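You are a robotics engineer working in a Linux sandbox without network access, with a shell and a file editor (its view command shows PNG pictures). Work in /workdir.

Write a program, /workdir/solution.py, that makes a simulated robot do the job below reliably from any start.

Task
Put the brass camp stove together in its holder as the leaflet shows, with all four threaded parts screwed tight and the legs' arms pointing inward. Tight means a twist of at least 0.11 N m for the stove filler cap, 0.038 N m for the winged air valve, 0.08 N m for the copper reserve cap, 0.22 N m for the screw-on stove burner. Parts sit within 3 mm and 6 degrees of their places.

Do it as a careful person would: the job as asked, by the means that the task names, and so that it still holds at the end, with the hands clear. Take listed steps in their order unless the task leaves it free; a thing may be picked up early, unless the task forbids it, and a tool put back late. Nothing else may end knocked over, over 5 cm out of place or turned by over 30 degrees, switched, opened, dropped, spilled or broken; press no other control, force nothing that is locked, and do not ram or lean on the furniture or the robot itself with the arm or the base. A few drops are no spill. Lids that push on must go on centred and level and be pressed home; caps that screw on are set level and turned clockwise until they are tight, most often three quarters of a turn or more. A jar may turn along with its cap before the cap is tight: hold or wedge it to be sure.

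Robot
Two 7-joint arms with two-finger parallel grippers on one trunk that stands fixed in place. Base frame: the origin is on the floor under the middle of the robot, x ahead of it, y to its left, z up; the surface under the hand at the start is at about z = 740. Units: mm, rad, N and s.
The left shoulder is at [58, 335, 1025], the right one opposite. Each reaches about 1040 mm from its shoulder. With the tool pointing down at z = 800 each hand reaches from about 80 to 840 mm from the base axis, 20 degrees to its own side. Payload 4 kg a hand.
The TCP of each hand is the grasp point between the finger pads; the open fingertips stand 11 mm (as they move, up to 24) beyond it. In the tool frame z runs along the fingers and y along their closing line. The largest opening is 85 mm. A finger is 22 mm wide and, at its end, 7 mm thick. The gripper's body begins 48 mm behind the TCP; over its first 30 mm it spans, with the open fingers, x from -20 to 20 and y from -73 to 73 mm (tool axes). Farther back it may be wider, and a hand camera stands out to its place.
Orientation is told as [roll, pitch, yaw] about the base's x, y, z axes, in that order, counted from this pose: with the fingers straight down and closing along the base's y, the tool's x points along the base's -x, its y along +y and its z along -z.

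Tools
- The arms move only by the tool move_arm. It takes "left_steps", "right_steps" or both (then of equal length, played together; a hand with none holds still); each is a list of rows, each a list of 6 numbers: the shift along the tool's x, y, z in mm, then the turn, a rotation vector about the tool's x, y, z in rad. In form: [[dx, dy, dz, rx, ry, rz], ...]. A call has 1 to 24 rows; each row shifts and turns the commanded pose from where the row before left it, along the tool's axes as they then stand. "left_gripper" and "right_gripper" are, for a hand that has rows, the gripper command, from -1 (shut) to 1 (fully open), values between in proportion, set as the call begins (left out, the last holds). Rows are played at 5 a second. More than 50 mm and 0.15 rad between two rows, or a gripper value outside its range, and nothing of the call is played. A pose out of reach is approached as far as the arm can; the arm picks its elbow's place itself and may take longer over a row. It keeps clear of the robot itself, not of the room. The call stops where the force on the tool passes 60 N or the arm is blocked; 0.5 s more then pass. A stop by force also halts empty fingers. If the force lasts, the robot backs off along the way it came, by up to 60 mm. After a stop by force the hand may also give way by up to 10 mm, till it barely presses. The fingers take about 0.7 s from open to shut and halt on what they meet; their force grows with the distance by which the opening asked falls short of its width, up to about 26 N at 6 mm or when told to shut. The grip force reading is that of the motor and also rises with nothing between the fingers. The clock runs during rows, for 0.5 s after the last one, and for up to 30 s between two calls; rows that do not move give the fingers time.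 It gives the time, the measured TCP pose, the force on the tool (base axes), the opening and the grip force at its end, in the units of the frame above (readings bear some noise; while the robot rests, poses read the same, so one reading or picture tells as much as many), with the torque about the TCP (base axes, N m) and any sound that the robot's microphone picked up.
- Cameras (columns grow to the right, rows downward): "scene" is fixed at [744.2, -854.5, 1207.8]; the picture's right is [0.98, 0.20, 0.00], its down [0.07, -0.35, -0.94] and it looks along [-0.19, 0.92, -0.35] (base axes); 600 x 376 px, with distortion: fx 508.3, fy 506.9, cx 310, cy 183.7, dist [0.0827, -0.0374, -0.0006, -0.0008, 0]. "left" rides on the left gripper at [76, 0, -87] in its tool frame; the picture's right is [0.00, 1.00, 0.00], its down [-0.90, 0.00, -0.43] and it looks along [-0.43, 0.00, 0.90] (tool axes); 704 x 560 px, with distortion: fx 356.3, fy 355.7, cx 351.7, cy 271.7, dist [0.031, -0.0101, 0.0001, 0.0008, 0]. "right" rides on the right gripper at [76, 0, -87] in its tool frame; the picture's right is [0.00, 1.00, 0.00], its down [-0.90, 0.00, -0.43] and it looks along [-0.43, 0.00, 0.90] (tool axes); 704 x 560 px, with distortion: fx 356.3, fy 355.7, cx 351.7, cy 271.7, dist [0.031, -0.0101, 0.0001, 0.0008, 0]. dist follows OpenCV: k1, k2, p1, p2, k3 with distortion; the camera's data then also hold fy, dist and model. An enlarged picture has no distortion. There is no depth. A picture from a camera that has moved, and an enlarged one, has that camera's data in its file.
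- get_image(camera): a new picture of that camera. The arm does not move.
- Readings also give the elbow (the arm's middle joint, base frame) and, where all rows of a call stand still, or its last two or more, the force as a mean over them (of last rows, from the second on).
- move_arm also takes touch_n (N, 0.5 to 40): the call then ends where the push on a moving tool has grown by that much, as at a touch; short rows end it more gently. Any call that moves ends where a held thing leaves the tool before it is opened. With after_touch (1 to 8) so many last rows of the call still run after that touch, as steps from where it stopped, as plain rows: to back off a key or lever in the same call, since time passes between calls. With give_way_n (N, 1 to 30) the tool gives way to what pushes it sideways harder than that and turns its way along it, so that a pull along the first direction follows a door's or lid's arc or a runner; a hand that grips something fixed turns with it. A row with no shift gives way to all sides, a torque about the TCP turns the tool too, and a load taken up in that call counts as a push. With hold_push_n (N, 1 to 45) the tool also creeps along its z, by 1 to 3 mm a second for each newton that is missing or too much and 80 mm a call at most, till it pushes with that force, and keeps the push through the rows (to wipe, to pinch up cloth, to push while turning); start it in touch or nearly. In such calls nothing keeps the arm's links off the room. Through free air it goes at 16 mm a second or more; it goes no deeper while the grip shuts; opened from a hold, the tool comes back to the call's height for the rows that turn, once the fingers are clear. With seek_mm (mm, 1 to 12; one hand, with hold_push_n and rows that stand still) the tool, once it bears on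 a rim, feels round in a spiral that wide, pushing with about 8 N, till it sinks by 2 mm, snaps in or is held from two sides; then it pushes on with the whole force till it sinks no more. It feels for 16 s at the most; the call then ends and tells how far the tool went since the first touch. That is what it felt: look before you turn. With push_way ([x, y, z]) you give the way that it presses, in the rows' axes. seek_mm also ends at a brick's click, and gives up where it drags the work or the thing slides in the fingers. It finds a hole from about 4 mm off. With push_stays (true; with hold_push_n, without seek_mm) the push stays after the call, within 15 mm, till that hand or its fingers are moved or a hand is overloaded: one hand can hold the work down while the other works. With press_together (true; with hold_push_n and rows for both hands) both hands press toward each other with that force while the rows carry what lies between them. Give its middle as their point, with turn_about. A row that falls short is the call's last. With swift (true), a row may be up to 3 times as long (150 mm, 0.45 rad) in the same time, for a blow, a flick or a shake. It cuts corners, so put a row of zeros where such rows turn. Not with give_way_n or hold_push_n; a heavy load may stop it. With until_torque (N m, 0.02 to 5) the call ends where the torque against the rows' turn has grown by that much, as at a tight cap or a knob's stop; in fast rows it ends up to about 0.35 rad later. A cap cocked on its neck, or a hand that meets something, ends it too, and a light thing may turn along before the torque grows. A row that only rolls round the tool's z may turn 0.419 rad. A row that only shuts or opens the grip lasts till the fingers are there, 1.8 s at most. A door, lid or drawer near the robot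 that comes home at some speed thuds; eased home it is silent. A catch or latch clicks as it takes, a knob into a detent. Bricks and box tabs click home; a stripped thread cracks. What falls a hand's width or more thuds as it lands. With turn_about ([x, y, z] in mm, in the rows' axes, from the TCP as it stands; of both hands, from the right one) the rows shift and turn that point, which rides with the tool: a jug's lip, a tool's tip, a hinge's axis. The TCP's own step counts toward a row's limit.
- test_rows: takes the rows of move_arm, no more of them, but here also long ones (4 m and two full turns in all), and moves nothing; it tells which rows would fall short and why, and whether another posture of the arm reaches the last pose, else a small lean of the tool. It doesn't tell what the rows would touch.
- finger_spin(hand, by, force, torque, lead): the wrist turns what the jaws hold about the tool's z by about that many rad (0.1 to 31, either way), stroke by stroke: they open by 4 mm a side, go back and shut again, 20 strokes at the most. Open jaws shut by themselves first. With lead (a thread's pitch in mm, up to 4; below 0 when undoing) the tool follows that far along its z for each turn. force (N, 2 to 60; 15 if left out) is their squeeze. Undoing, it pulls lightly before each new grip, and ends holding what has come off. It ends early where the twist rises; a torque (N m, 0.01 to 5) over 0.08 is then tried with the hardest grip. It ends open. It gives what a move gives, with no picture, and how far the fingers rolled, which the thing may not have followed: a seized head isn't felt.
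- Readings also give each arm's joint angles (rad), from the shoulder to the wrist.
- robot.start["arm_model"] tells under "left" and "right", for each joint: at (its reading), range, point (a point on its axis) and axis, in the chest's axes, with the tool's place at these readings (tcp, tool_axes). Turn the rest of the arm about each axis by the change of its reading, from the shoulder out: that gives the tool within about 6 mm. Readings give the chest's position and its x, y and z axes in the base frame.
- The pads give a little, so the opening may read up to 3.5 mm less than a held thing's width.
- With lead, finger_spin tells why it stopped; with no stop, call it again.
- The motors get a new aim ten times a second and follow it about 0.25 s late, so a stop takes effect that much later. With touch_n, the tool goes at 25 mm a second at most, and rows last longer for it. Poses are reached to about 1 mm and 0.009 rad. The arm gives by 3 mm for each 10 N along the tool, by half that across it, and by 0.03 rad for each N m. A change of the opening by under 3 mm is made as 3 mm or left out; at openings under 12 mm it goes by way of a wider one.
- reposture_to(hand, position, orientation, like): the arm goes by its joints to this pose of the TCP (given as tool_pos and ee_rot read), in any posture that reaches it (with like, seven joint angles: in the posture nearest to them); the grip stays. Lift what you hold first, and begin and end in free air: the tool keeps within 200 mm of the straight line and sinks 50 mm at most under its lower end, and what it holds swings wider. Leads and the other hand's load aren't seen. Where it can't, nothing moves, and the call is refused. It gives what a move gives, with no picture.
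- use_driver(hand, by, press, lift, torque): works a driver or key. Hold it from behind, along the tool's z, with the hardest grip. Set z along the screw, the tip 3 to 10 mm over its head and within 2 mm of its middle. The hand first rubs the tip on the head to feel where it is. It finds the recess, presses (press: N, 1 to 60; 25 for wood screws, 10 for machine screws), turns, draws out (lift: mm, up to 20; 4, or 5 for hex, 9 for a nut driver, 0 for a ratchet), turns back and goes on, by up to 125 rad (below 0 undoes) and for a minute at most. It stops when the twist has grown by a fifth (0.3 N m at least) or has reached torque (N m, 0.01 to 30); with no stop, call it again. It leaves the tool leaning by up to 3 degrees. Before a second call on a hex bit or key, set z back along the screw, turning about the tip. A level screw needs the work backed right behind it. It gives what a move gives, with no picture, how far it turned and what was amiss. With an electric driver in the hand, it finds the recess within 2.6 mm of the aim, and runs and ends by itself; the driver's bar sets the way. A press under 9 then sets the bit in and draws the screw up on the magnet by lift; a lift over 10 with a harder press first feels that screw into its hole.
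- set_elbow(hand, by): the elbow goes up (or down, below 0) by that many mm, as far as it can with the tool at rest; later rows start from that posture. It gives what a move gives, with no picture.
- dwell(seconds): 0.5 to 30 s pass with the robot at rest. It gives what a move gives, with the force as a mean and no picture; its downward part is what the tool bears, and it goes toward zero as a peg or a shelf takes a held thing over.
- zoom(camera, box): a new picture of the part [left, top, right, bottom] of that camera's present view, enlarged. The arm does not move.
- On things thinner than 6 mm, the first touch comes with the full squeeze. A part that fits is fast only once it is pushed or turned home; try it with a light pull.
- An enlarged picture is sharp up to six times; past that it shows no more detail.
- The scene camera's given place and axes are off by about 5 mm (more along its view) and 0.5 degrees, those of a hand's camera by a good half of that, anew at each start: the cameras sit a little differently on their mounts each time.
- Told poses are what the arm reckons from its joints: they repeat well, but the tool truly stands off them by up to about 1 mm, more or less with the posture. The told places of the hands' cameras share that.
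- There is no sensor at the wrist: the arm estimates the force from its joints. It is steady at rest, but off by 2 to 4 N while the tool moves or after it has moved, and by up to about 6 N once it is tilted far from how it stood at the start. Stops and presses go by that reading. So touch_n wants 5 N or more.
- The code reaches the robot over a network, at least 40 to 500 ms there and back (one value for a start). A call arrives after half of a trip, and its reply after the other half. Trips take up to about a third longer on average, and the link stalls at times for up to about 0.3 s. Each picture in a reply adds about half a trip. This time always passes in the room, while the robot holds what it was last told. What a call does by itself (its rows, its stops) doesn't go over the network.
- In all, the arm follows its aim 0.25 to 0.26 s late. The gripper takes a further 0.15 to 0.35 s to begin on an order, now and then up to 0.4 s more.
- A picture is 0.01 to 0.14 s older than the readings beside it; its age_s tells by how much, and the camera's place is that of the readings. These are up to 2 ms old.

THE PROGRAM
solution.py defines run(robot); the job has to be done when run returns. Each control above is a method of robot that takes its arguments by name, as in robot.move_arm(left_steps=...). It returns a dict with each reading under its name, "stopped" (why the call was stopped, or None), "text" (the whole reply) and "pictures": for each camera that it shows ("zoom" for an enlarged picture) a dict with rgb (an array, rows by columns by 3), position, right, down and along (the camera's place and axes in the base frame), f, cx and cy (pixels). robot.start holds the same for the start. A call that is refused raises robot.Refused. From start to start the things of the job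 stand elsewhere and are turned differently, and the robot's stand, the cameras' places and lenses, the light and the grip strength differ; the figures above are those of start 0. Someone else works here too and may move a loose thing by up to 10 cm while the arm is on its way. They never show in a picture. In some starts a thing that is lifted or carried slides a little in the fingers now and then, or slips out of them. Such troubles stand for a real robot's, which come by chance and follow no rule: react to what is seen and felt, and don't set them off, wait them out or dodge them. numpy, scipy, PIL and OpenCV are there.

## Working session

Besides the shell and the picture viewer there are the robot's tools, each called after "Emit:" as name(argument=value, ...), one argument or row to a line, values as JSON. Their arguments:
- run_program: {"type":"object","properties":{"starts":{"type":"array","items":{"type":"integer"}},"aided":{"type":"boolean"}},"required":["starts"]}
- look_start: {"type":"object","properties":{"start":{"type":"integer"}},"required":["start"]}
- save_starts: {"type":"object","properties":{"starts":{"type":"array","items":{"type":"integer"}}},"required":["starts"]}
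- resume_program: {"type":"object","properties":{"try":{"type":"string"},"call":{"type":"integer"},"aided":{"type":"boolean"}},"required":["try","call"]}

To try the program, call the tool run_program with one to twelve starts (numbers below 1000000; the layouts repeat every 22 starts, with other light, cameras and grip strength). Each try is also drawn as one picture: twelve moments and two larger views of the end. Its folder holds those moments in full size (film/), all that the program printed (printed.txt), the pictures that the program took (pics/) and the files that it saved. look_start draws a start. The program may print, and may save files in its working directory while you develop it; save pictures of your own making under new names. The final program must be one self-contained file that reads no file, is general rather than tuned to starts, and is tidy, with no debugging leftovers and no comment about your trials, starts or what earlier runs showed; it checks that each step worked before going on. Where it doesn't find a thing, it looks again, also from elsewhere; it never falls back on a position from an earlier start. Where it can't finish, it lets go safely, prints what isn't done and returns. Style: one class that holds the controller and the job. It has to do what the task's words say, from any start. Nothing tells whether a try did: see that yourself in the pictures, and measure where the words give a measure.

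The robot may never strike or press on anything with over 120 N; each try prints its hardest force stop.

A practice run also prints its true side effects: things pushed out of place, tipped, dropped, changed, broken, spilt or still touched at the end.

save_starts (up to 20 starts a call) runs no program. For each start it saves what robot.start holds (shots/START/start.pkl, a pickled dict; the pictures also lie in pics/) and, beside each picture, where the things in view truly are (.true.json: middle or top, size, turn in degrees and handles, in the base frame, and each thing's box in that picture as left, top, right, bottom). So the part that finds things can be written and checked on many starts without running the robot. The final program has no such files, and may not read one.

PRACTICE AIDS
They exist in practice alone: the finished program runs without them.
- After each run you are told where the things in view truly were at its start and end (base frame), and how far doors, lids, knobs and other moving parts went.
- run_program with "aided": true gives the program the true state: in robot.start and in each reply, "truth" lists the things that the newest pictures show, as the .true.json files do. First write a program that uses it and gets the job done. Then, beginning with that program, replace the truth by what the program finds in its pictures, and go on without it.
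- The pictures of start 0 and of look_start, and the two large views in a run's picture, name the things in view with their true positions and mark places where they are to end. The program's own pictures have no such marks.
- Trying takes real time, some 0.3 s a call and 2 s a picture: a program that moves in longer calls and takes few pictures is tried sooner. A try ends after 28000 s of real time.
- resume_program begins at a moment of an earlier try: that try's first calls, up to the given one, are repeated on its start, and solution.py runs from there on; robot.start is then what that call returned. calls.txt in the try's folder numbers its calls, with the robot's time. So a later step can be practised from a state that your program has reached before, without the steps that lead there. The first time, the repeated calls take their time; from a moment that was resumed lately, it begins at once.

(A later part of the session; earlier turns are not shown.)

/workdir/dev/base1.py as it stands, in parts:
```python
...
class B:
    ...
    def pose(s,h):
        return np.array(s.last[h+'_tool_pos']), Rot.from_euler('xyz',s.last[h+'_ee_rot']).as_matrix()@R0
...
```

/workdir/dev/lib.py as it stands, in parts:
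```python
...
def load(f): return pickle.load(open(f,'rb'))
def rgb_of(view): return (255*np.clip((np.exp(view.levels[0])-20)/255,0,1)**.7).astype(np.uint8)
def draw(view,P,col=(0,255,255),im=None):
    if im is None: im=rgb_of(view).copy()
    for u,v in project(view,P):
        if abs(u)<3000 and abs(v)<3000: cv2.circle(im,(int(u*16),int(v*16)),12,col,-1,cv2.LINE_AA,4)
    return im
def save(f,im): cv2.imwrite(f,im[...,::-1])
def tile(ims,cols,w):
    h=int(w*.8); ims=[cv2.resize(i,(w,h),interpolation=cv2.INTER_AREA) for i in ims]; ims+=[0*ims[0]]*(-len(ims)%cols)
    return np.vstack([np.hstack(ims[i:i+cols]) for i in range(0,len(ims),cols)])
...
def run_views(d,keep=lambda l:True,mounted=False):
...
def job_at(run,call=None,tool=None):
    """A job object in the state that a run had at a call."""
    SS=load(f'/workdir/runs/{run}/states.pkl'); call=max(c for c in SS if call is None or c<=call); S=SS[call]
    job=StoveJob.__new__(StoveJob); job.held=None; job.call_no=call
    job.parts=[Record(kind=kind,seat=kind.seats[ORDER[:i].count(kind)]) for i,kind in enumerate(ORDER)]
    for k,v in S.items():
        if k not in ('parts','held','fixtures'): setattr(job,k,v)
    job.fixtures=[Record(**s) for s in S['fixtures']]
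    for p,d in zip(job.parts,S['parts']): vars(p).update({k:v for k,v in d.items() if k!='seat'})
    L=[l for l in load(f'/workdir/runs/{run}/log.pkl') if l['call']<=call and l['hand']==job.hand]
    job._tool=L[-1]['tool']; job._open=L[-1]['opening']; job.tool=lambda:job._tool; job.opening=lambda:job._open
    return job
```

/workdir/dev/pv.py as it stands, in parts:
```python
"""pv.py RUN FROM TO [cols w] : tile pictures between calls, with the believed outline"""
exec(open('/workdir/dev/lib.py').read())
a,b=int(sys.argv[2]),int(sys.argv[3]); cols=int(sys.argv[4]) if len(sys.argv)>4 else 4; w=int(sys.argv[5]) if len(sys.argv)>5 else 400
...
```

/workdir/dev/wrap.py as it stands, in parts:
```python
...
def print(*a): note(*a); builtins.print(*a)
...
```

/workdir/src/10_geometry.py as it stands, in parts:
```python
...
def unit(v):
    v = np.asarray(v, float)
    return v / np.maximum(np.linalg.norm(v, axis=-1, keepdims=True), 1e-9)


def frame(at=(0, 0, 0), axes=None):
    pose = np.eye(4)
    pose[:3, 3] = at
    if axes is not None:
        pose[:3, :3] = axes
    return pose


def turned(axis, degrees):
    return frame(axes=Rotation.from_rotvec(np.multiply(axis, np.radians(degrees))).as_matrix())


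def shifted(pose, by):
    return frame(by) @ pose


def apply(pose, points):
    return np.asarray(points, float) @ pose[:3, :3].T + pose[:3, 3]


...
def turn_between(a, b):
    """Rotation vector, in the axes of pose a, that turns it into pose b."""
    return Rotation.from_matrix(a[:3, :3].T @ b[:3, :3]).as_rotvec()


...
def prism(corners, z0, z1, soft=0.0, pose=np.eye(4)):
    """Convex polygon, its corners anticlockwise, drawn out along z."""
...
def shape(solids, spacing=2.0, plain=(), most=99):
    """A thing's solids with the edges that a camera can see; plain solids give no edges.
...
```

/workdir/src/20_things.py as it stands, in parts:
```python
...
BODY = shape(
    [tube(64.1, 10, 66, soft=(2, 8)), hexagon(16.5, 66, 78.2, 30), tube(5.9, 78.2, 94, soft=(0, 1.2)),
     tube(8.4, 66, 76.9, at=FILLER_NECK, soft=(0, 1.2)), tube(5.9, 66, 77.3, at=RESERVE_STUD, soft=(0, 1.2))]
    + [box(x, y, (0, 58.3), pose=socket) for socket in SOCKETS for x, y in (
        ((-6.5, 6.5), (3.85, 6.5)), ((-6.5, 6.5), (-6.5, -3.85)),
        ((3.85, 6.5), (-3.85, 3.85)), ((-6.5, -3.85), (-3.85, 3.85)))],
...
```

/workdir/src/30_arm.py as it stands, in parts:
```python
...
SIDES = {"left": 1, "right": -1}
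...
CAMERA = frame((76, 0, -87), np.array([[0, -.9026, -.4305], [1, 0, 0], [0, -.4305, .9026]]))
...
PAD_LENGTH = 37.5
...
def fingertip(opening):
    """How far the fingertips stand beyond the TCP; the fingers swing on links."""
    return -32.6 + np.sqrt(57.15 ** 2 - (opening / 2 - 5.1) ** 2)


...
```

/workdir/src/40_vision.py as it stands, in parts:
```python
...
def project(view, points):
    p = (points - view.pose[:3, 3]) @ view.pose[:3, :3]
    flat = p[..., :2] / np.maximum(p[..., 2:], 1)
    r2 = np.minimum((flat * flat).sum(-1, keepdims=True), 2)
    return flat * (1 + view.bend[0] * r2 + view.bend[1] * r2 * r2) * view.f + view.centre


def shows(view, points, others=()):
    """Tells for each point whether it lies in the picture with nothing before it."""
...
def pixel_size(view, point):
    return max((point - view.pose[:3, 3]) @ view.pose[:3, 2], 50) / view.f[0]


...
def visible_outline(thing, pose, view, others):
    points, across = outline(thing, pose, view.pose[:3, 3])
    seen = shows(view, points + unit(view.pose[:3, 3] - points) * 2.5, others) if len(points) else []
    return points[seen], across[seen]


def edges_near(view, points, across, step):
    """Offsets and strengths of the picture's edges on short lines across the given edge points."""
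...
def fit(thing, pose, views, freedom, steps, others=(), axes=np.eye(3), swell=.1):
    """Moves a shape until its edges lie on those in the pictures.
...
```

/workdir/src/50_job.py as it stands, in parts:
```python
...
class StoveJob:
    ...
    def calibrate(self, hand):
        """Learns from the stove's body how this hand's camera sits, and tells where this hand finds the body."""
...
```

View /tmp/a.png

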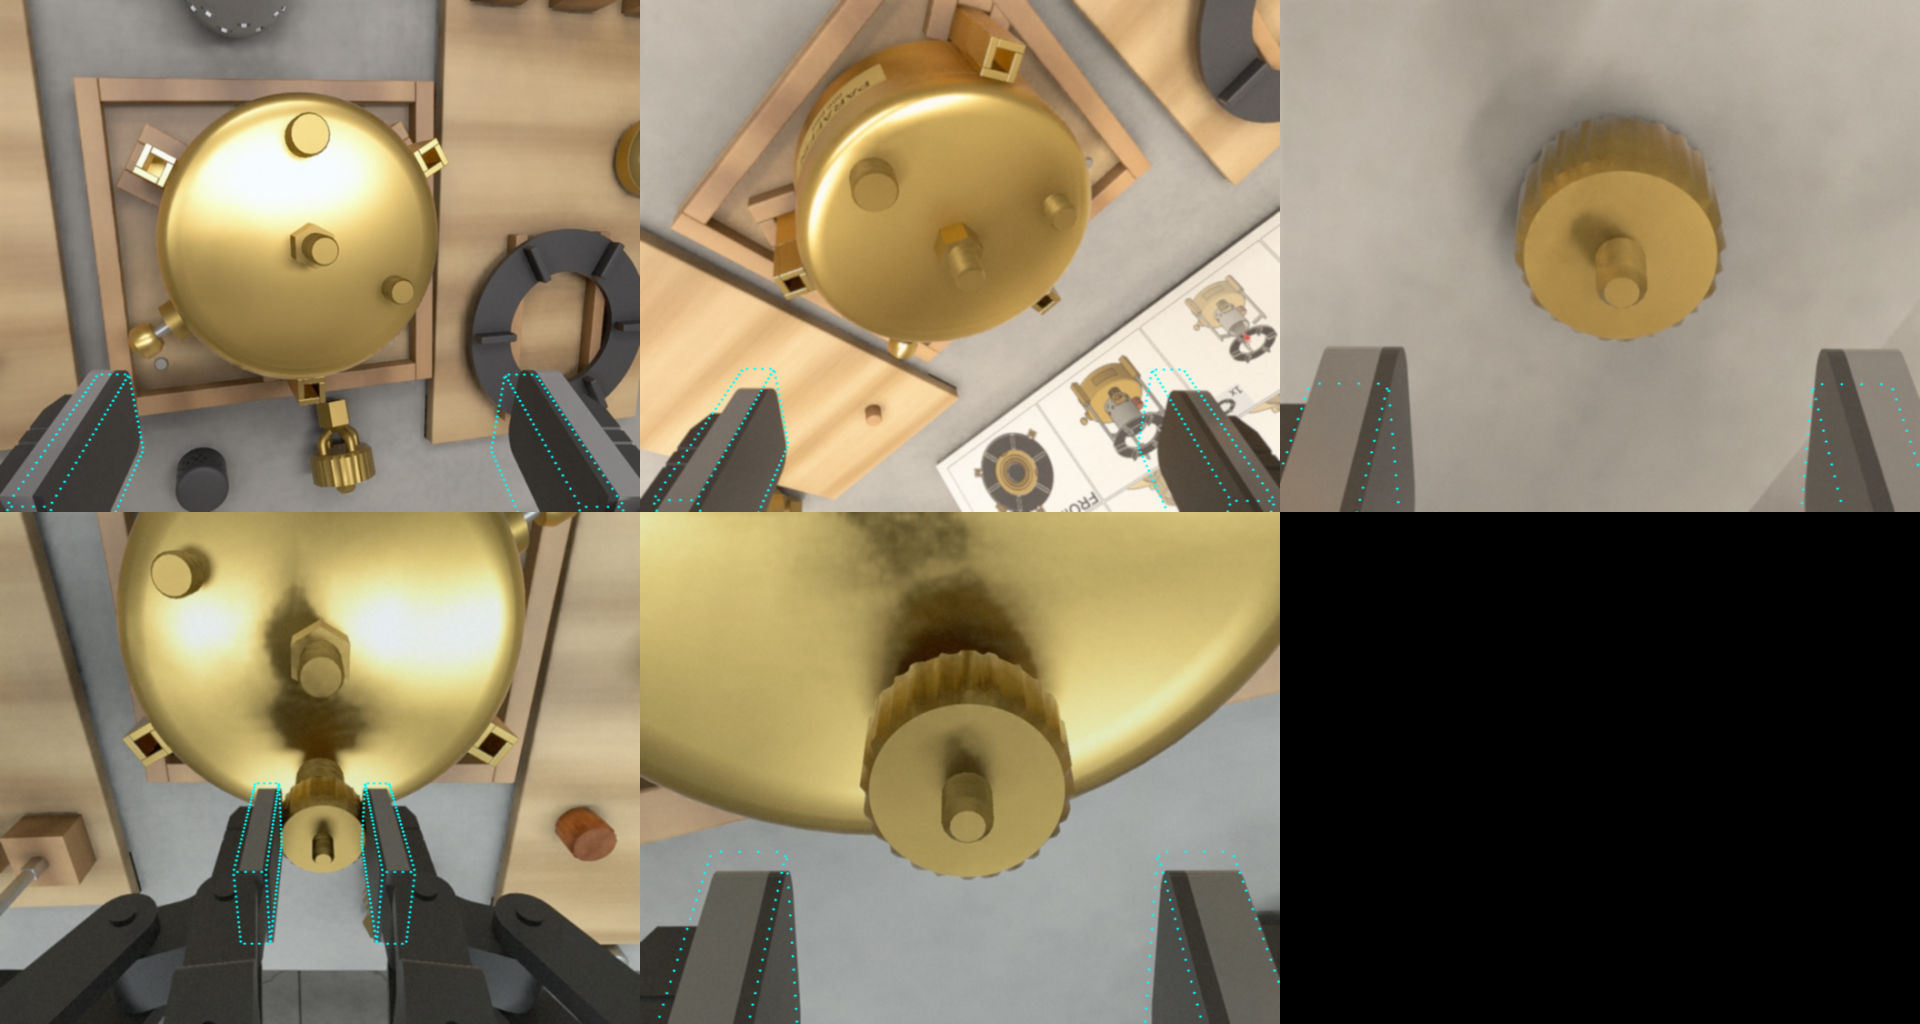

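```bash
cd /workdir; cat > /tmp/c8.py <<'EOF'
exec(open('/workdir/dev/lib.py').read())
def observe(thing,pose,v,step=.35):
    P,A=visible_outline(thing,pose,v,[])
    off,st,step=edges_near(v,P,A,step)
    pull=st*np.exp(-.5*(off/(2*step))**2); k=pull.argmax(1); i=np.arange(len(P)); ok=pull[i,k]>.5
    u=project(v,P+A*off[i,k][:,None]); along=np.cross(unit(v.pose[:3,3]-P),A); t=unit(project(v,P+along)-project(v,P)); n=np.c_[t[:,1],-t[:,0]]
    return apply(np.linalg.inv(pose),P)[ok],u[ok],n[ok],(A@pose[:3,:3])[ok]
names=['bz','f','asp','cx','cy','k1','swell']
for s,h,top in ((11,'right',210),(7,'right',130),(11,'left',210)):
    d=f'/workdir/runs/024_start{s}'
    V=run_views(d,lambda l:l['camera']==h and l['call']<top,True)
    b0=load(d+'/states.pkl'); b0=b0[min(b0)]['body']; m0=V[-1].log['mount']; o0=V[-1].log['offset']
    W=[];O=[]; ims=[]
    for v in V:
        v.pose=shifted(v.told,o0)@m0
        f=fit(BODY, b0, [v], (6, 6, 6, 3, 3, 3), (2.5, 1.8, 1.2, .8, .5, .4, .3))
        if f.share>.5 and f.count>330:
            W.append(v); O.append(observe(BODY,f.pose,v)); c=project(v,apply(f.pose,Z*50)); r=100/pixel_size(v,f.pose[:3,3])
            im=draw(v,visible_outline(BODY,f.pose,v,[])[0][::2]); ims.append(cv2.getRectSubPix(im,(int(2.5*r),int(2*r)),tuple(c)))
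    if s==11 and h=='right': save('/tmp/a.png',tile(ims,3,640))
    print(s,h,[v.log['call'] for v in W])
    def resid(x,use,per=None):
        e=x[9:16]*use; mount = frame(x[3:6], Rotation.from_rotvec(x[6:9] / 500).as_matrix()); b=shifted(b0, (*x[:2], e[0])) @ turned(Z, x[2]); out=[]
        for j,(v,(P,u,n,A)) in enumerate(zip(W,O)):
            p=apply(np.linalg.inv(v.told@mount)@b,P+A*e[6]/10); fl=p[:,:2]/p[:,2:]
            fl=fl*(1+e[5]/300*(fl**2).sum(1,keepdims=True))*(1+e[1]/300)*[1,1+e[2]/300]+e[3:5]/300
            out.append(((fl*v.f+v.centre-u)*n).sum(1)*p[:,2]/v.f[0])
        return out
    for on in ([],[0],[1],[2],[3,4],[5],[6],range(1,7),range(7)):
        use=np.isin(np.arange(7),list(on))*1.
        r=optimize.least_squares(lambda x:np.r_[x[3:]/10,np.concatenate(resid(x,use))],np.zeros(16),loss='soft_l1',f_scale=.4); x=r.x
        print('  ',[names[i] for i in on],(b0[:2,3]+x[:2]),x[3:6],np.degrees(x[6:9]/500),(x[9:]*use)[list(on)],np.array([np.sqrt((q**2).mean()) for q in resid(x,use)]))
EOF
python3 /tmp/c8.py
```

```text
11 right [20, 28, 32, 35, 38, 41, 44, 157, 160]
   [] [670.27 -47.8 ] [-5.08 -7.61  7.16] [-1.16  0.32  0.05] [] [1.2  1.06 0.78 0.64 0.75 1.37 1.15 1.48 2.37]
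   ['bz'] [670.14 -47.82] [-5.03 -7.41  6.86] [-1.15  0.31  0.07] [0.65] [1.29 1.05 0.77 0.57 0.68 1.25 1.03 1.58 2.54]
   ['f'] [670.26 -47.63] [-4.2  -8.28 12.54] [-1.29  0.12  0.11] [-6.8] [0.94 1.22 0.81 0.59 0.62 1.2  1.3  1.6  2.34]
   ['asp'] [670.16 -47.67] [-5.27 -7.28  8.14] [-1.15  0.39  0.12] [-3.49] [1.1  1.23 0.44 0.8  0.83 1.39 1.27 1.33 2.1 ]
   ['cx', 'cy'] [670.27 -47.74] [-4.93 -7.95  8.27] [-0.32  0.49 -0.13] [ 0.96 -5.04] [1.1  1.07 0.52 0.7  0.67 1.36 1.1  1.68 2.26]
   ['k1'] [670.26 -47.78] [-4.94 -7.93  8.23] [-1.25  0.3  -0.05] [-5.07] [1.14 1.09 0.69 0.66 0.64 1.37 1.09 1.57 2.33]
   ['swell'] [670.27 -47.79] [-5.09 -7.62  7.19] [-1.16  0.32  0.05] [-0.15] [1.19 1.06 0.79 0.65 0.76 1.38 1.15 1.48 2.36]
   ['f', 'asp', 'cx', 'cy', 'k1', 'swell'] [670.2  -47.57] [-4.1  -8.51 14.65] [-1.24 -0.33 -0.02] [-7.15 -1.8  -2.53 -0.82 -6.33 -0.25] [0.89 1.26 0.45 0.68 0.57 1.2  1.28 1.68 2.1 ]
   ['bz', 'f', 'asp', 'cx', 'cy', 'k1', 'swell'] [670.1  -47.64] [-4.03 -8.46 14.37] [-1.07 -0.26 -0.03] [ 0.8  -7.28 -1.37 -2.08 -1.97 -5.61 -0.46] [0.91 1.27 0.43 0.61 0.51 1.09 1.07 1.81 2.33]
7 right [20, 32, 35, 38, 41, 44]
   [] [704.96  55.1 ] [ 1.07  0.67 -6.44] [-0.04  0.09  0.28] [] [1.1  0.44 0.52 0.74 0.56 0.88]
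   ['bz'] [705.42  55.25] [ 1.06  0.75 -4.99] [0.07 0.08 0.21] [-2.] [1.1  0.44 0.43 0.48 0.36 0.48]
   ['f'] [704.98  55.11] [ 1.74  0.9  -3.9 ] [-0.   -0.06  0.31] [-3.07] [1.03 0.52 0.56 0.66 0.65 0.79]
   ['asp'] [704.97  55.14] [ 0.53  1.22 -5.39] [0.04 0.18 0.4 ] [-1.74] [1.08 0.46 0.57 0.62 0.49 0.92]
   ['cx', 'cy'] [704.94  55.11] [ 1.55  0.51 -6.49] [-0.35  0.39  0.31] [2.26 1.56] [1.02 0.45 0.53 0.78 0.58 0.81]
   ['k1'] [704.94  55.12] [ 1.16  0.45 -6.17] [-0.08  0.07  0.27] [-0.66] [1.09 0.43 0.53 0.77 0.54 0.86]
   ['swell'] [704.98  55.1 ] [ 1.03  0.69 -6.23] [-0.03  0.1   0.29] [-0.69] [1.09 0.45 0.52 0.73 0.55 0.89]
   ['f', 'asp', 'cx', 'cy', 'k1', 'swell'] [704.99  55.16] [ 1.81  1.59 -2.91] [-0.66  0.42  0.52] [-3.05 -2.3   2.95  4.11 -0.78 -0.23] [0.93 0.47 0.62 0.56 0.61 0.76]
   ['bz', 'f', 'asp', 'cx', 'cy', 'k1', 'swell'] [705.41  55.28] [ 2.45  1.25 -1.29] [-0.68  0.03  0.34] [-2.01 -4.32 -1.2   1.41  4.4  -1.84  0.55] [0.95 0.48 0.5  0.36 0.33 0.42]
11 left [4, 11, 49, 52, 55, 58, 147]
   [] [671.26 -49.62] [-2.73  0.9   1.81] [-0.23 -0.07  0.24] [] [0.86 0.39 0.33 0.28 0.29 0.7  0.5 ]
   ['bz'] [671.34 -49.76] [-2.61  0.43  2.4 ] [-0.28 -0.1   0.26] [-0.64] [0.85 0.4  0.32 0.29 0.29 0.56 0.53]
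   ['f'] [671.22 -49.68] [-3.58  0.56  5.16] [-0.29  0.13  0.22] [-4.08] [0.8  0.39 0.35 0.32 0.3  0.59 0.52]
   ['asp'] [671.26 -49.63] [-2.59  0.85  2.13] [-0.25 -0.11  0.23] [-0.67] [0.83 0.37 0.31 0.29 0.3  0.72 0.51]
   ['cx', 'cy'] [671.25 -49.63] [-2.78  0.75  1.96] [-0.19 -0.14  0.26] [-0.38 -0.4 ] [0.85 0.4  0.32 0.29 0.29 0.71 0.47]
   ['k1'] [671.26 -49.62] [-2.73  0.88  1.83] [-0.23 -0.07  0.24] [-0.08] [0.86 0.39 0.33 0.28 0.29 0.7  0.49]
   ['swell'] [671.26 -49.62] [-2.71  0.88  1.85] [-0.23 -0.08  0.24] [-0.14] [0.86 0.39 0.33 0.28 0.29 0.7  0.49]
   ['f', 'asp', 'cx', 'cy', 'k1', 'swell'] [671.22 -49.68] [-3.55  0.7   5.48] [-0.21  0.08  0.2 ] [-4.66 -0.09 -0.23 -0.3   1.41 -0.11] [0.79 0.37 0.36 0.3  0.3  0.58 0.58]
   ['bz', 'f', 'asp', 'cx', 'cy', 'k1', 'swell'] [671.29 -49.76] [-3.32  0.53  5.12] [-0.2  -0.02  0.21] [-0.45 -3.84  0.   -0.48 -0.33  1.85 -0.05] [0.79 0.37 0.34 0.29 0.3  0.5  0.62]
```

View /tmp/a.png

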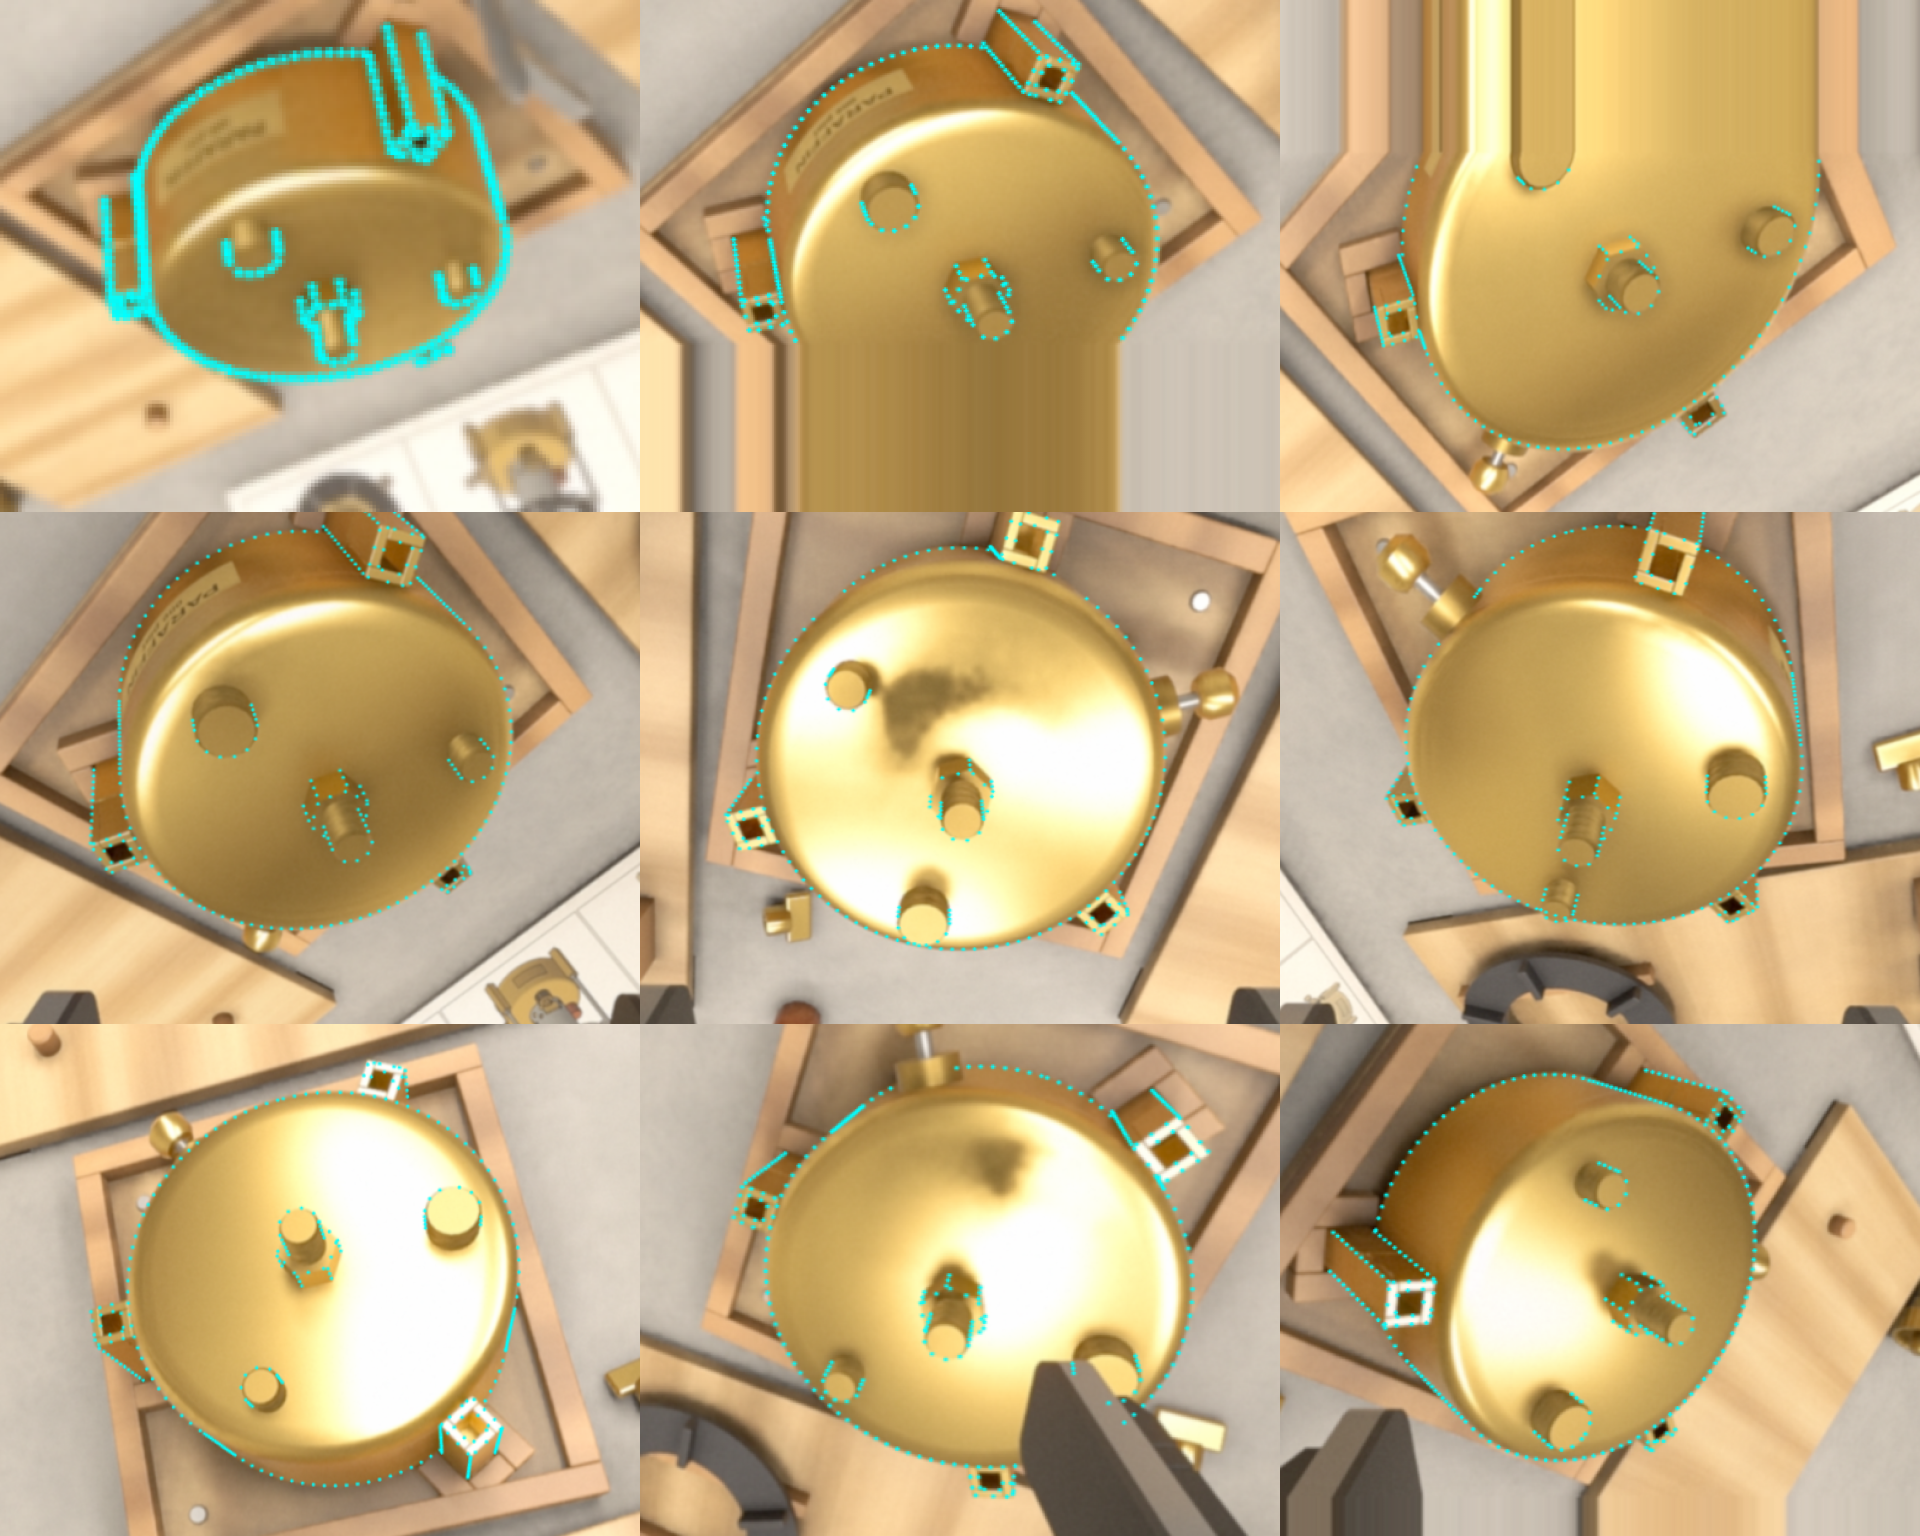

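```bash
cd /workdir; cat > /tmp/c9.py <<'EOF'
exec(open('/workdir/dev/lib.py').read())
ims=[]
for s,h in ((11,'right'),(5,'right'),(9,'left')):
    V=run_views(f'/workdir/runs/024_start{s}',lambda l:l['camera']==h and l['call']<170 and l['opening']>80)
    n=0
    for v in V:
        # re-project to a common virtual picture of the left finger
        if v.size[1]-v.centre[1] < .28*v.f[1]: continue
        xs,ys=np.meshgrid(np.linspace(-.62,-.25,370),np.linspace(-.08,.34,420))
        uv=np.stack([xs,ys],-1)*v.f+v.centre
        im=cv2.remap(rgb_of(v),uv.astype(np.float32),None,cv2.INTER_CUBIC); im[::50]=im[:,::50]=(0,255,255); cv2.putText(im,f"{s} {v.log['call']} {v.log['opening']}",(5,25),0,.8,(255,0,0),2)
        if n<5: ims.append(im); n+=1
    ims+=[0*im]*(5-n)
save('/tmp/a.png',np.vstack([np.hstack(ims[i:i+5]) for i in (0,5,10)]))
EOF
python3 /tmp/c9.py
```

```text
(no output)
```

View /tmp/a.png

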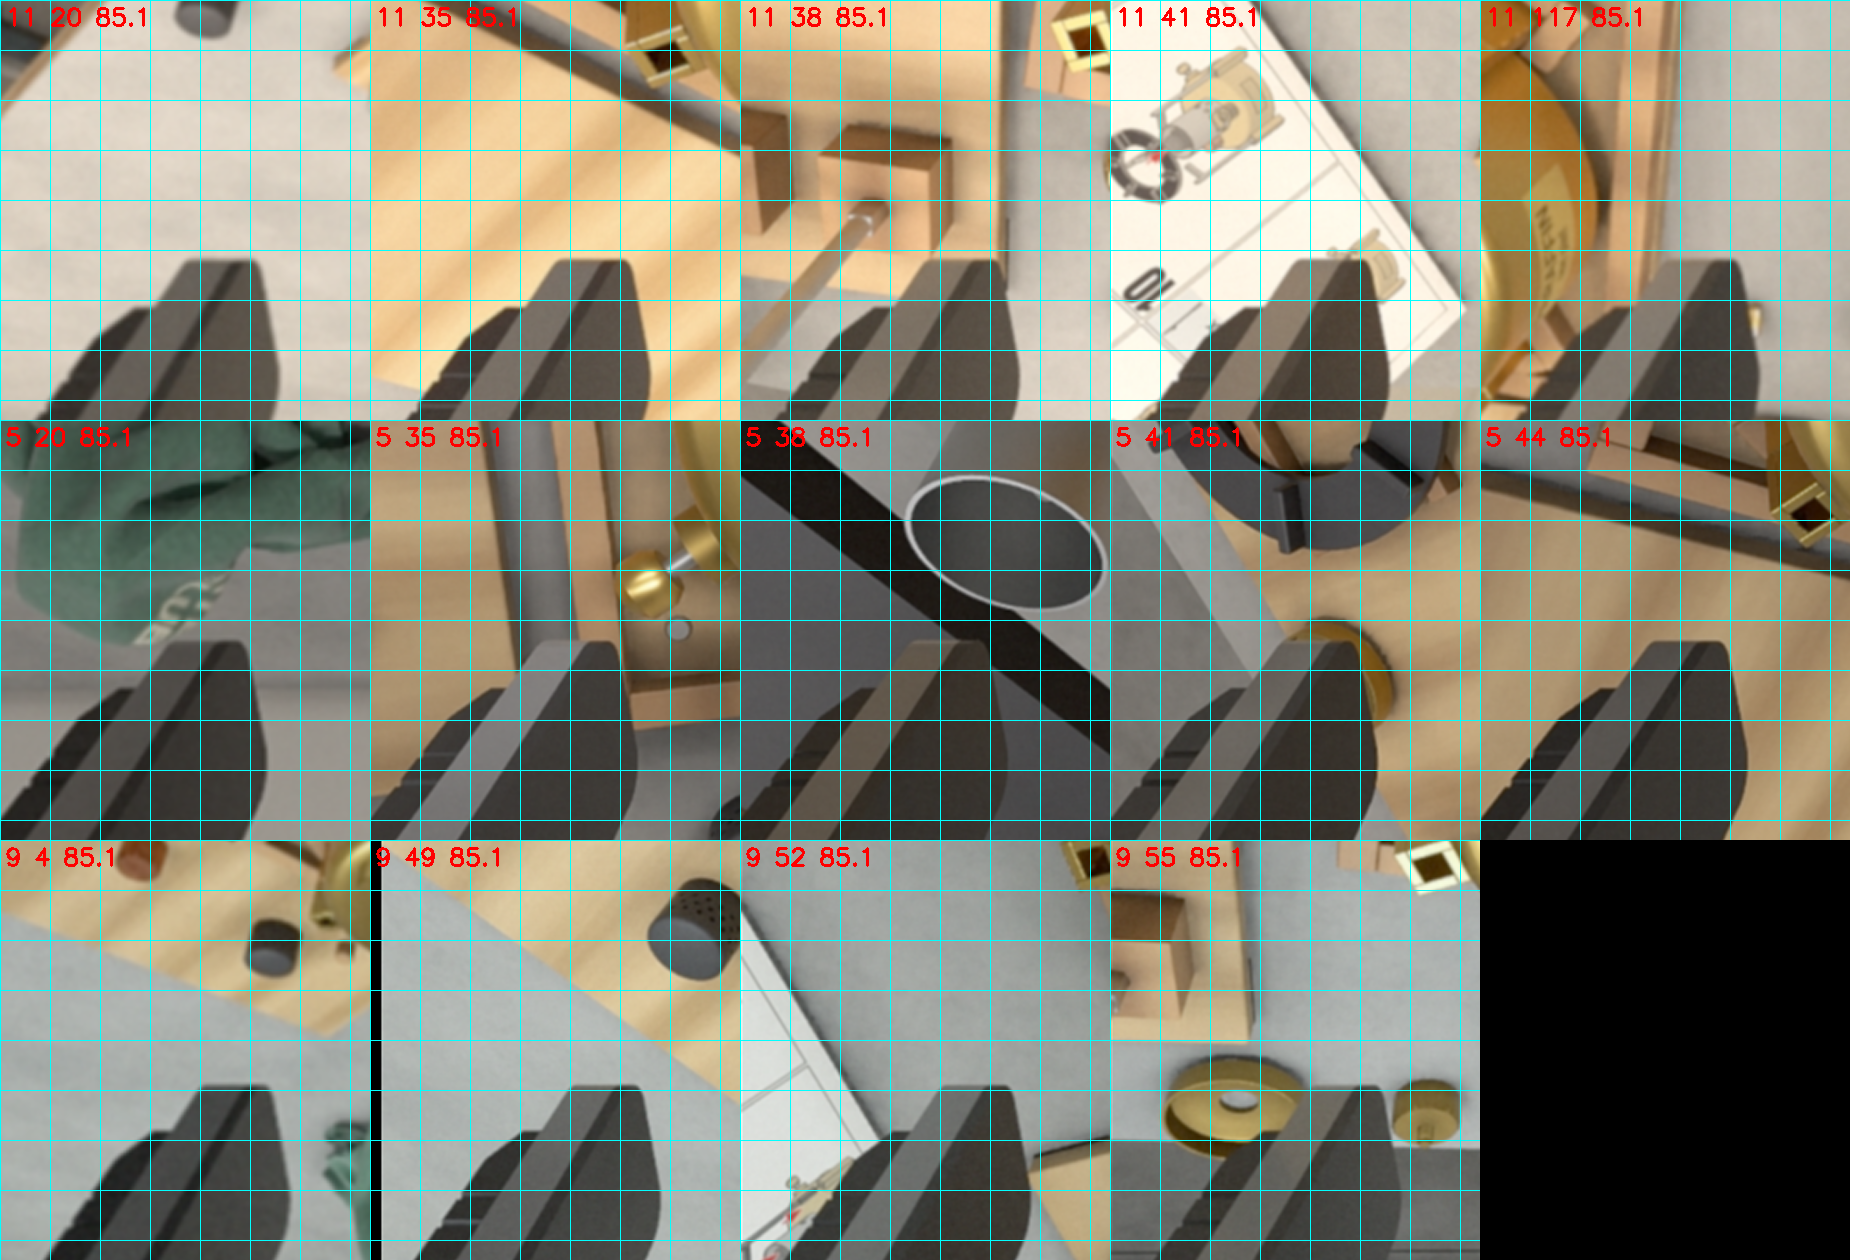

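```bash
cd /workdir; cat > /tmp/c10.py <<'EOF'
exec(open('/workdir/dev/lib.py').read())
res={}; 
for s in (11,2,3,4,5,6,7,8,9,12,13,14):
    d=f'/workdir/runs/024_start{s}'
    V=run_views(d,lambda l:l['tag']=='cal' and l['camera']!='scene')
    for v in V:
        T=shifted(v.tool,-v.log['offset']); v.t={'told':v.told,'tool':T@CAMERA,'mixpos':frame(T[:3,3],v.told[:3,:3]@CAMERA[:3,:3].T)@CAMERA}
        v.t['mixrot']=frame((v.told@np.linalg.inv(CAMERA))[:3,3],T[:3,:3])@CAMERA
    for h in ('right','left'):
        W=[v for v in V if v.camera==h]; b0=W[0].log['body']; row=[]
        for al in W[0].t:
            for v in W: v.told=v.pose=v.t[al]
            b=b0
            for _ in range(2): b,m=calibrate(W,b)
            res.setdefault(al,[]).append(np.mean([fit(BODY,b,[v],(.01,)*6,(.4,)).share for v in W]))
            row+=[b[:2,3]]
        print(s,h[0],*row[:2])
print({k:round(np.mean(v),3) for k,v in res.items()})
# how the difference splits into a constant in the base frame, a constant in the tool frame and a rest
for s in (5,9,11,7):
    d=f'/workdir/runs/024_start{s}'
    L=load(d+'/log.pkl'); F=sorted(glob.glob(d+'/pics/*_zoom.png'),key=lambda f:int(f.split('/')[-1].split('_')[0]))[-len(L):]
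    for h in SIDES:
        A=[];B=[];R=[]
        for l,f in zip(L,F):
            if l['camera']!=h: continue
            j=json.load(open(f[:-4]+'.json')); T=shifted(l['tool'],-l['offset']); u,_,v=np.linalg.svd(np.c_[j['right'],j['down'],j['along']]); told=frame(j['position'],u@v)
            A.append(np.c_[np.eye(3),T[:3,:3]]); B.append((told@np.linalg.inv(CAMERA)-T)[:3,3]); R.append(T[:3,:3]@np.degrees(turn_between(T,told@np.linalg.inv(CAMERA))))
        A=np.vstack(A)
        for Y_ in (B,R):
            x=np.linalg.lstsq(A,np.ravel(Y_),rcond=None)[0]; print(s,h,len(B),'base',x[:3],'tool',x[3:],'rest',(np.ravel(Y_)-A@x).reshape(-1,3).std(0))
EOF
python3 /tmp/c10.py
```

```text
11 r [670.5 -47.3] [670.05 -46.68]
11 l [671.31 -49.64] [671.31 -49.25]
2 r [601.2  -49.18] [601.72 -49.92]
2 l [600.86 -49.59] [601.14 -49.59]
3 r [566.05  57.22] [565.58  56.4 ]
3 l [565.2   56.47] [565.24  56.56]
4 r [672.2  20.4] [671.44  20.43]
4 l [672.04  22.34] [671.89  22.34]
5 r [439.62  -9.6 ] [440.01 -10.3 ]
5 l [439.9  -10.31] [440.2  -10.18]
6 r [601.21  92.59] [600.82  91.64]
6 l [602.    91.93] [601.32  91.89]
7 r [705.24  55.17] [705.2   55.06]
7 l [707.5   55.87] [707.91  56.33]
8 r [601.39  92.44] [600.76  92.09]
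8 l [600.67  92.04] [600.91  92.16]
9 r [671.65  92.38] [671.45  91.47]
9 l [671.21  90.87] [671.12  90.95]
12 r [601.6   21.25] [601.07  21.85]
12 l [600.93  21.35] [600.79  21.69]
13 r [565.51  55.77] [565.9   56.58]
13 l [564.3   55.95] [564.58  56.15]
14 r [600.62 -49.38] [601.12 -49.74]
14 l [601.23 -49.2 ] [601.31 -49.08]
{'told': np.float64(0.691), 'tool': np.float64(0.669), 'mixpos': np.float64(0.675), 'mixrot': np.float64(0.687)}
5 left 59 base [-0.09 -0.    0.43] tool [ 0.3  -0.    0.39] rest [0.15 0.14 0.17]
5 left 59 base [-0.04  0.09  0.01] tool [0.01 0.02 0.02] rest [0.04 0.03 0.04]
5 right 58 base [-0.34  0.65  0.33] tool [ 0.38 -0.02  0.3 ] rest [0.15 0.13 0.13]
5 right 58 base [-0.04  0.08  0.  ] tool [0.   0.02 0.  ] rest [0.04 0.03 0.04]
9 left 93 base [0.05 0.05 0.38] tool [ 0.34 -0.07  0.37] rest [0.17 0.16 0.16]
9 left 93 base [ 0.02 -0.02 -0.08] tool [ 0.    0.01 -0.02] rest [0.03 0.04 0.04]
9 right 31 base [-0.09  0.61  0.19] tool [ 0.4  -0.08  0.26] rest [0.16 0.14 0.13]
9 right 31 base [ 0.05 -0.01 -0.07] tool [ 0.01  0.   -0.01] rest [0.04 0.03 0.04]
11 left 42 base [-0.01 -0.09  0.47] tool [0.35 0.1  0.33] rest [0.16 0.16 0.17]
11 left 42 base [-0.05  0.02  0.09] tool [-0.01  0.03 -0.  ] rest [0.04 0.03 0.04]
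11 right 171 base [ 0.61 -0.64  0.4 ] tool [0.31 0.13 0.29] rest [0.15 0.15 0.16]
11 right 171 base [-0.04  0.02  0.09] tool [-0.    0.01 -0.  ] rest [0.03 0.03 0.04]
7 left 37 base [-0.11 -0.12  0.19] tool [1.01 0.02 0.54] rest [0.15 0.12 0.24]
7 left 37 base [-0.08  0.1  -0.02] tool [0.01 0.01 0.01] rest [0.04 0.03 0.04]
7 right 54 base [0.27 0.26 0.35] tool [ 0.35 -0.03  0.36] rest [0.15 0.18 0.16]
7 right 54 base [-0.08  0.1  -0.02] tool [ 0.01 -0.    0.01] rest [0.03 0.03 0.04]
```

```bash
cd /workdir; cat > /tmp/c11.py <<'EOF'
exec(open('/workdir/dev/lib.py').read())
def fingers(opening,w=11,r=3,inner=0,thick=7,dt=0):
    half, tip = opening / 2+inner, fingertip(opening)+dt
    corner=[(w-r+r*np.cos(a),tip-r+r*np.sin(a)) for a in np.radians([0,30,60,90])]
    ring=[(w,tip-PAD_LENGTH),*corner,*[(-x,z) for x,z in corner[::-1]],(-w,tip-PAD_LENGTH)]
    return shape([prism(ring,*sorted((side*half,side*(half+thick))),pose=turned(X,90)) for side in (1,-1)],1.0)
data=[]
for s in (2,3,4,5,6,8,9,12,13,14,11,7):
    d=f'/workdir/runs/024_start{s}'
    V=run_views(d,lambda l:l['camera']!='scene' and not l['held'])
    for v in V: v.told=v.pose=shifted(v.tool,-v.log['offset'])@CAMERA
    for h in ('right','left'):
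        W=[v for v in V if v.camera==h and v.tag=='cal']; b=W[0].log['body']
        for _ in range(2): b,m=calibrate(W,b)
        keep=[]
        for v in V:
            if v.camera==h:
                v.pose=CAMERA@m; v.screen=(); o=v.log['opening']
                if shows(v,np.array([[11,o/2,fingertip(o)-6],[11,-o/2,fingertip(o)-6.]])).all() and (o<70 or len(keep)<4) and len(keep)<9: keep.append(v)
        data.append((s,h,m,keep))
pickle.dump([(s,h,m,[{**vars(v),'levels':v.levels[:3]} for v in k]) for s,h,m,k in data],open('/tmp/fing.pkl','wb'))
ims=[]
for s,h,m,keep in data[:20]:
    out=[]
    for v in keep:
        f=fit(fingers(v.log['opening']),np.eye(4),[v],(3,3,3,.01,.01,.3),(1.5,1,.6,.4,.3)); out.append((v.log['opening'],*f.pose[:3,3],f.share))
        if len(ims)<6 and s in (5,9) and h=='left' and (v is keep[1] or v is keep[-1] or v is keep[-2]): ims.append(draw(v,visible_outline(fingers(v.log['opening']),f.pose,v,[])[0]))
    out=np.array(out); print(s,h[0],len(out),np.median(out[out[:,0]>80],axis=0),np.median(out[out[:,0]<60],axis=0) if (out[:,0]<60).any() else '')
save('/tmp/a.png',tile(ims,3,660))
EOF
python3 /tmp/c11.py
```

```text
2 r 9 [85.3  -0.02  0.17  0.87  0.83] [35.1  -0.26  0.24  0.37  0.81]
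2 l 4 [85.3  -0.18  0.2   0.6   0.82] 
3 r 9 [85.1  -0.36  0.13 -0.79  0.78] [37.3  -0.64  0.15 -0.84  0.78]
3 l 9 [85.1  -0.05 -0.24  0.28  0.74] [37.3  -0.57 -0.22 -0.12  0.77]
4 r 9 [85.2  -0.12 -0.23 -0.9   0.84] [37.5  -0.82 -0.17 -0.78  0.69]
4 l 9 [85.2  -0.47 -0.02 -0.84  0.79] [32.1  -1.29  0.06 -0.68  0.68]
5 r 9 [85.1  -0.05  0.2   0.15  0.78] [37.3  -0.55  0.23 -0.14  0.77]
5 l 9 [85.1   0.13  0.06  0.13  0.81] [25.2  -0.75  0.08  0.29  0.78]
6 r 4 [85.1   0.11 -0.6   0.06  0.81] 
6 l 9 [85.1   0.06 -0.14  0.06  0.78] [37.3  -0.68 -0.09  0.46  0.73]
8 r 9 [85.2  -0.03 -0.23  0.23  0.8 ] [36.   -0.67 -0.21 -0.03  0.78]
8 l 9 [85.2  -0.44 -0.43 -0.21  0.81] [37.2  -1.   -0.34 -0.33  0.74]
9 r 9 [85.1   0.1  -0.14 -0.77  0.77] [34.3  -0.63 -0.14 -0.92  0.7 ]
9 l 9 [85.1   0.05  0.05 -0.21  0.8 ] [37.6  -0.67  0.12 -0.14  0.73]
12 r 9 [85.1   0.02 -0.2   0.52  0.78] [37.2  -0.87 -0.17  0.69  0.77]
12 l 4 [85.1  -0.56 -0.18 -0.03  0.8 ] 
13 r 9 [85.2  -0.53  0.11 -0.02  0.82] [35.2  -1.07  0.15  0.01  0.71]
13 l 9 [85.2  -0.11 -0.38 -0.1   0.78] [37.2  -0.58 -0.31 -0.44  0.73]
14 r 9 [85.3  -0.73  0.2   0.27  0.83] [37.2  -1.32  0.24  0.08  0.76]
14 l 4 [85.3   0.46 -0.23 -0.91  0.79] 
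```

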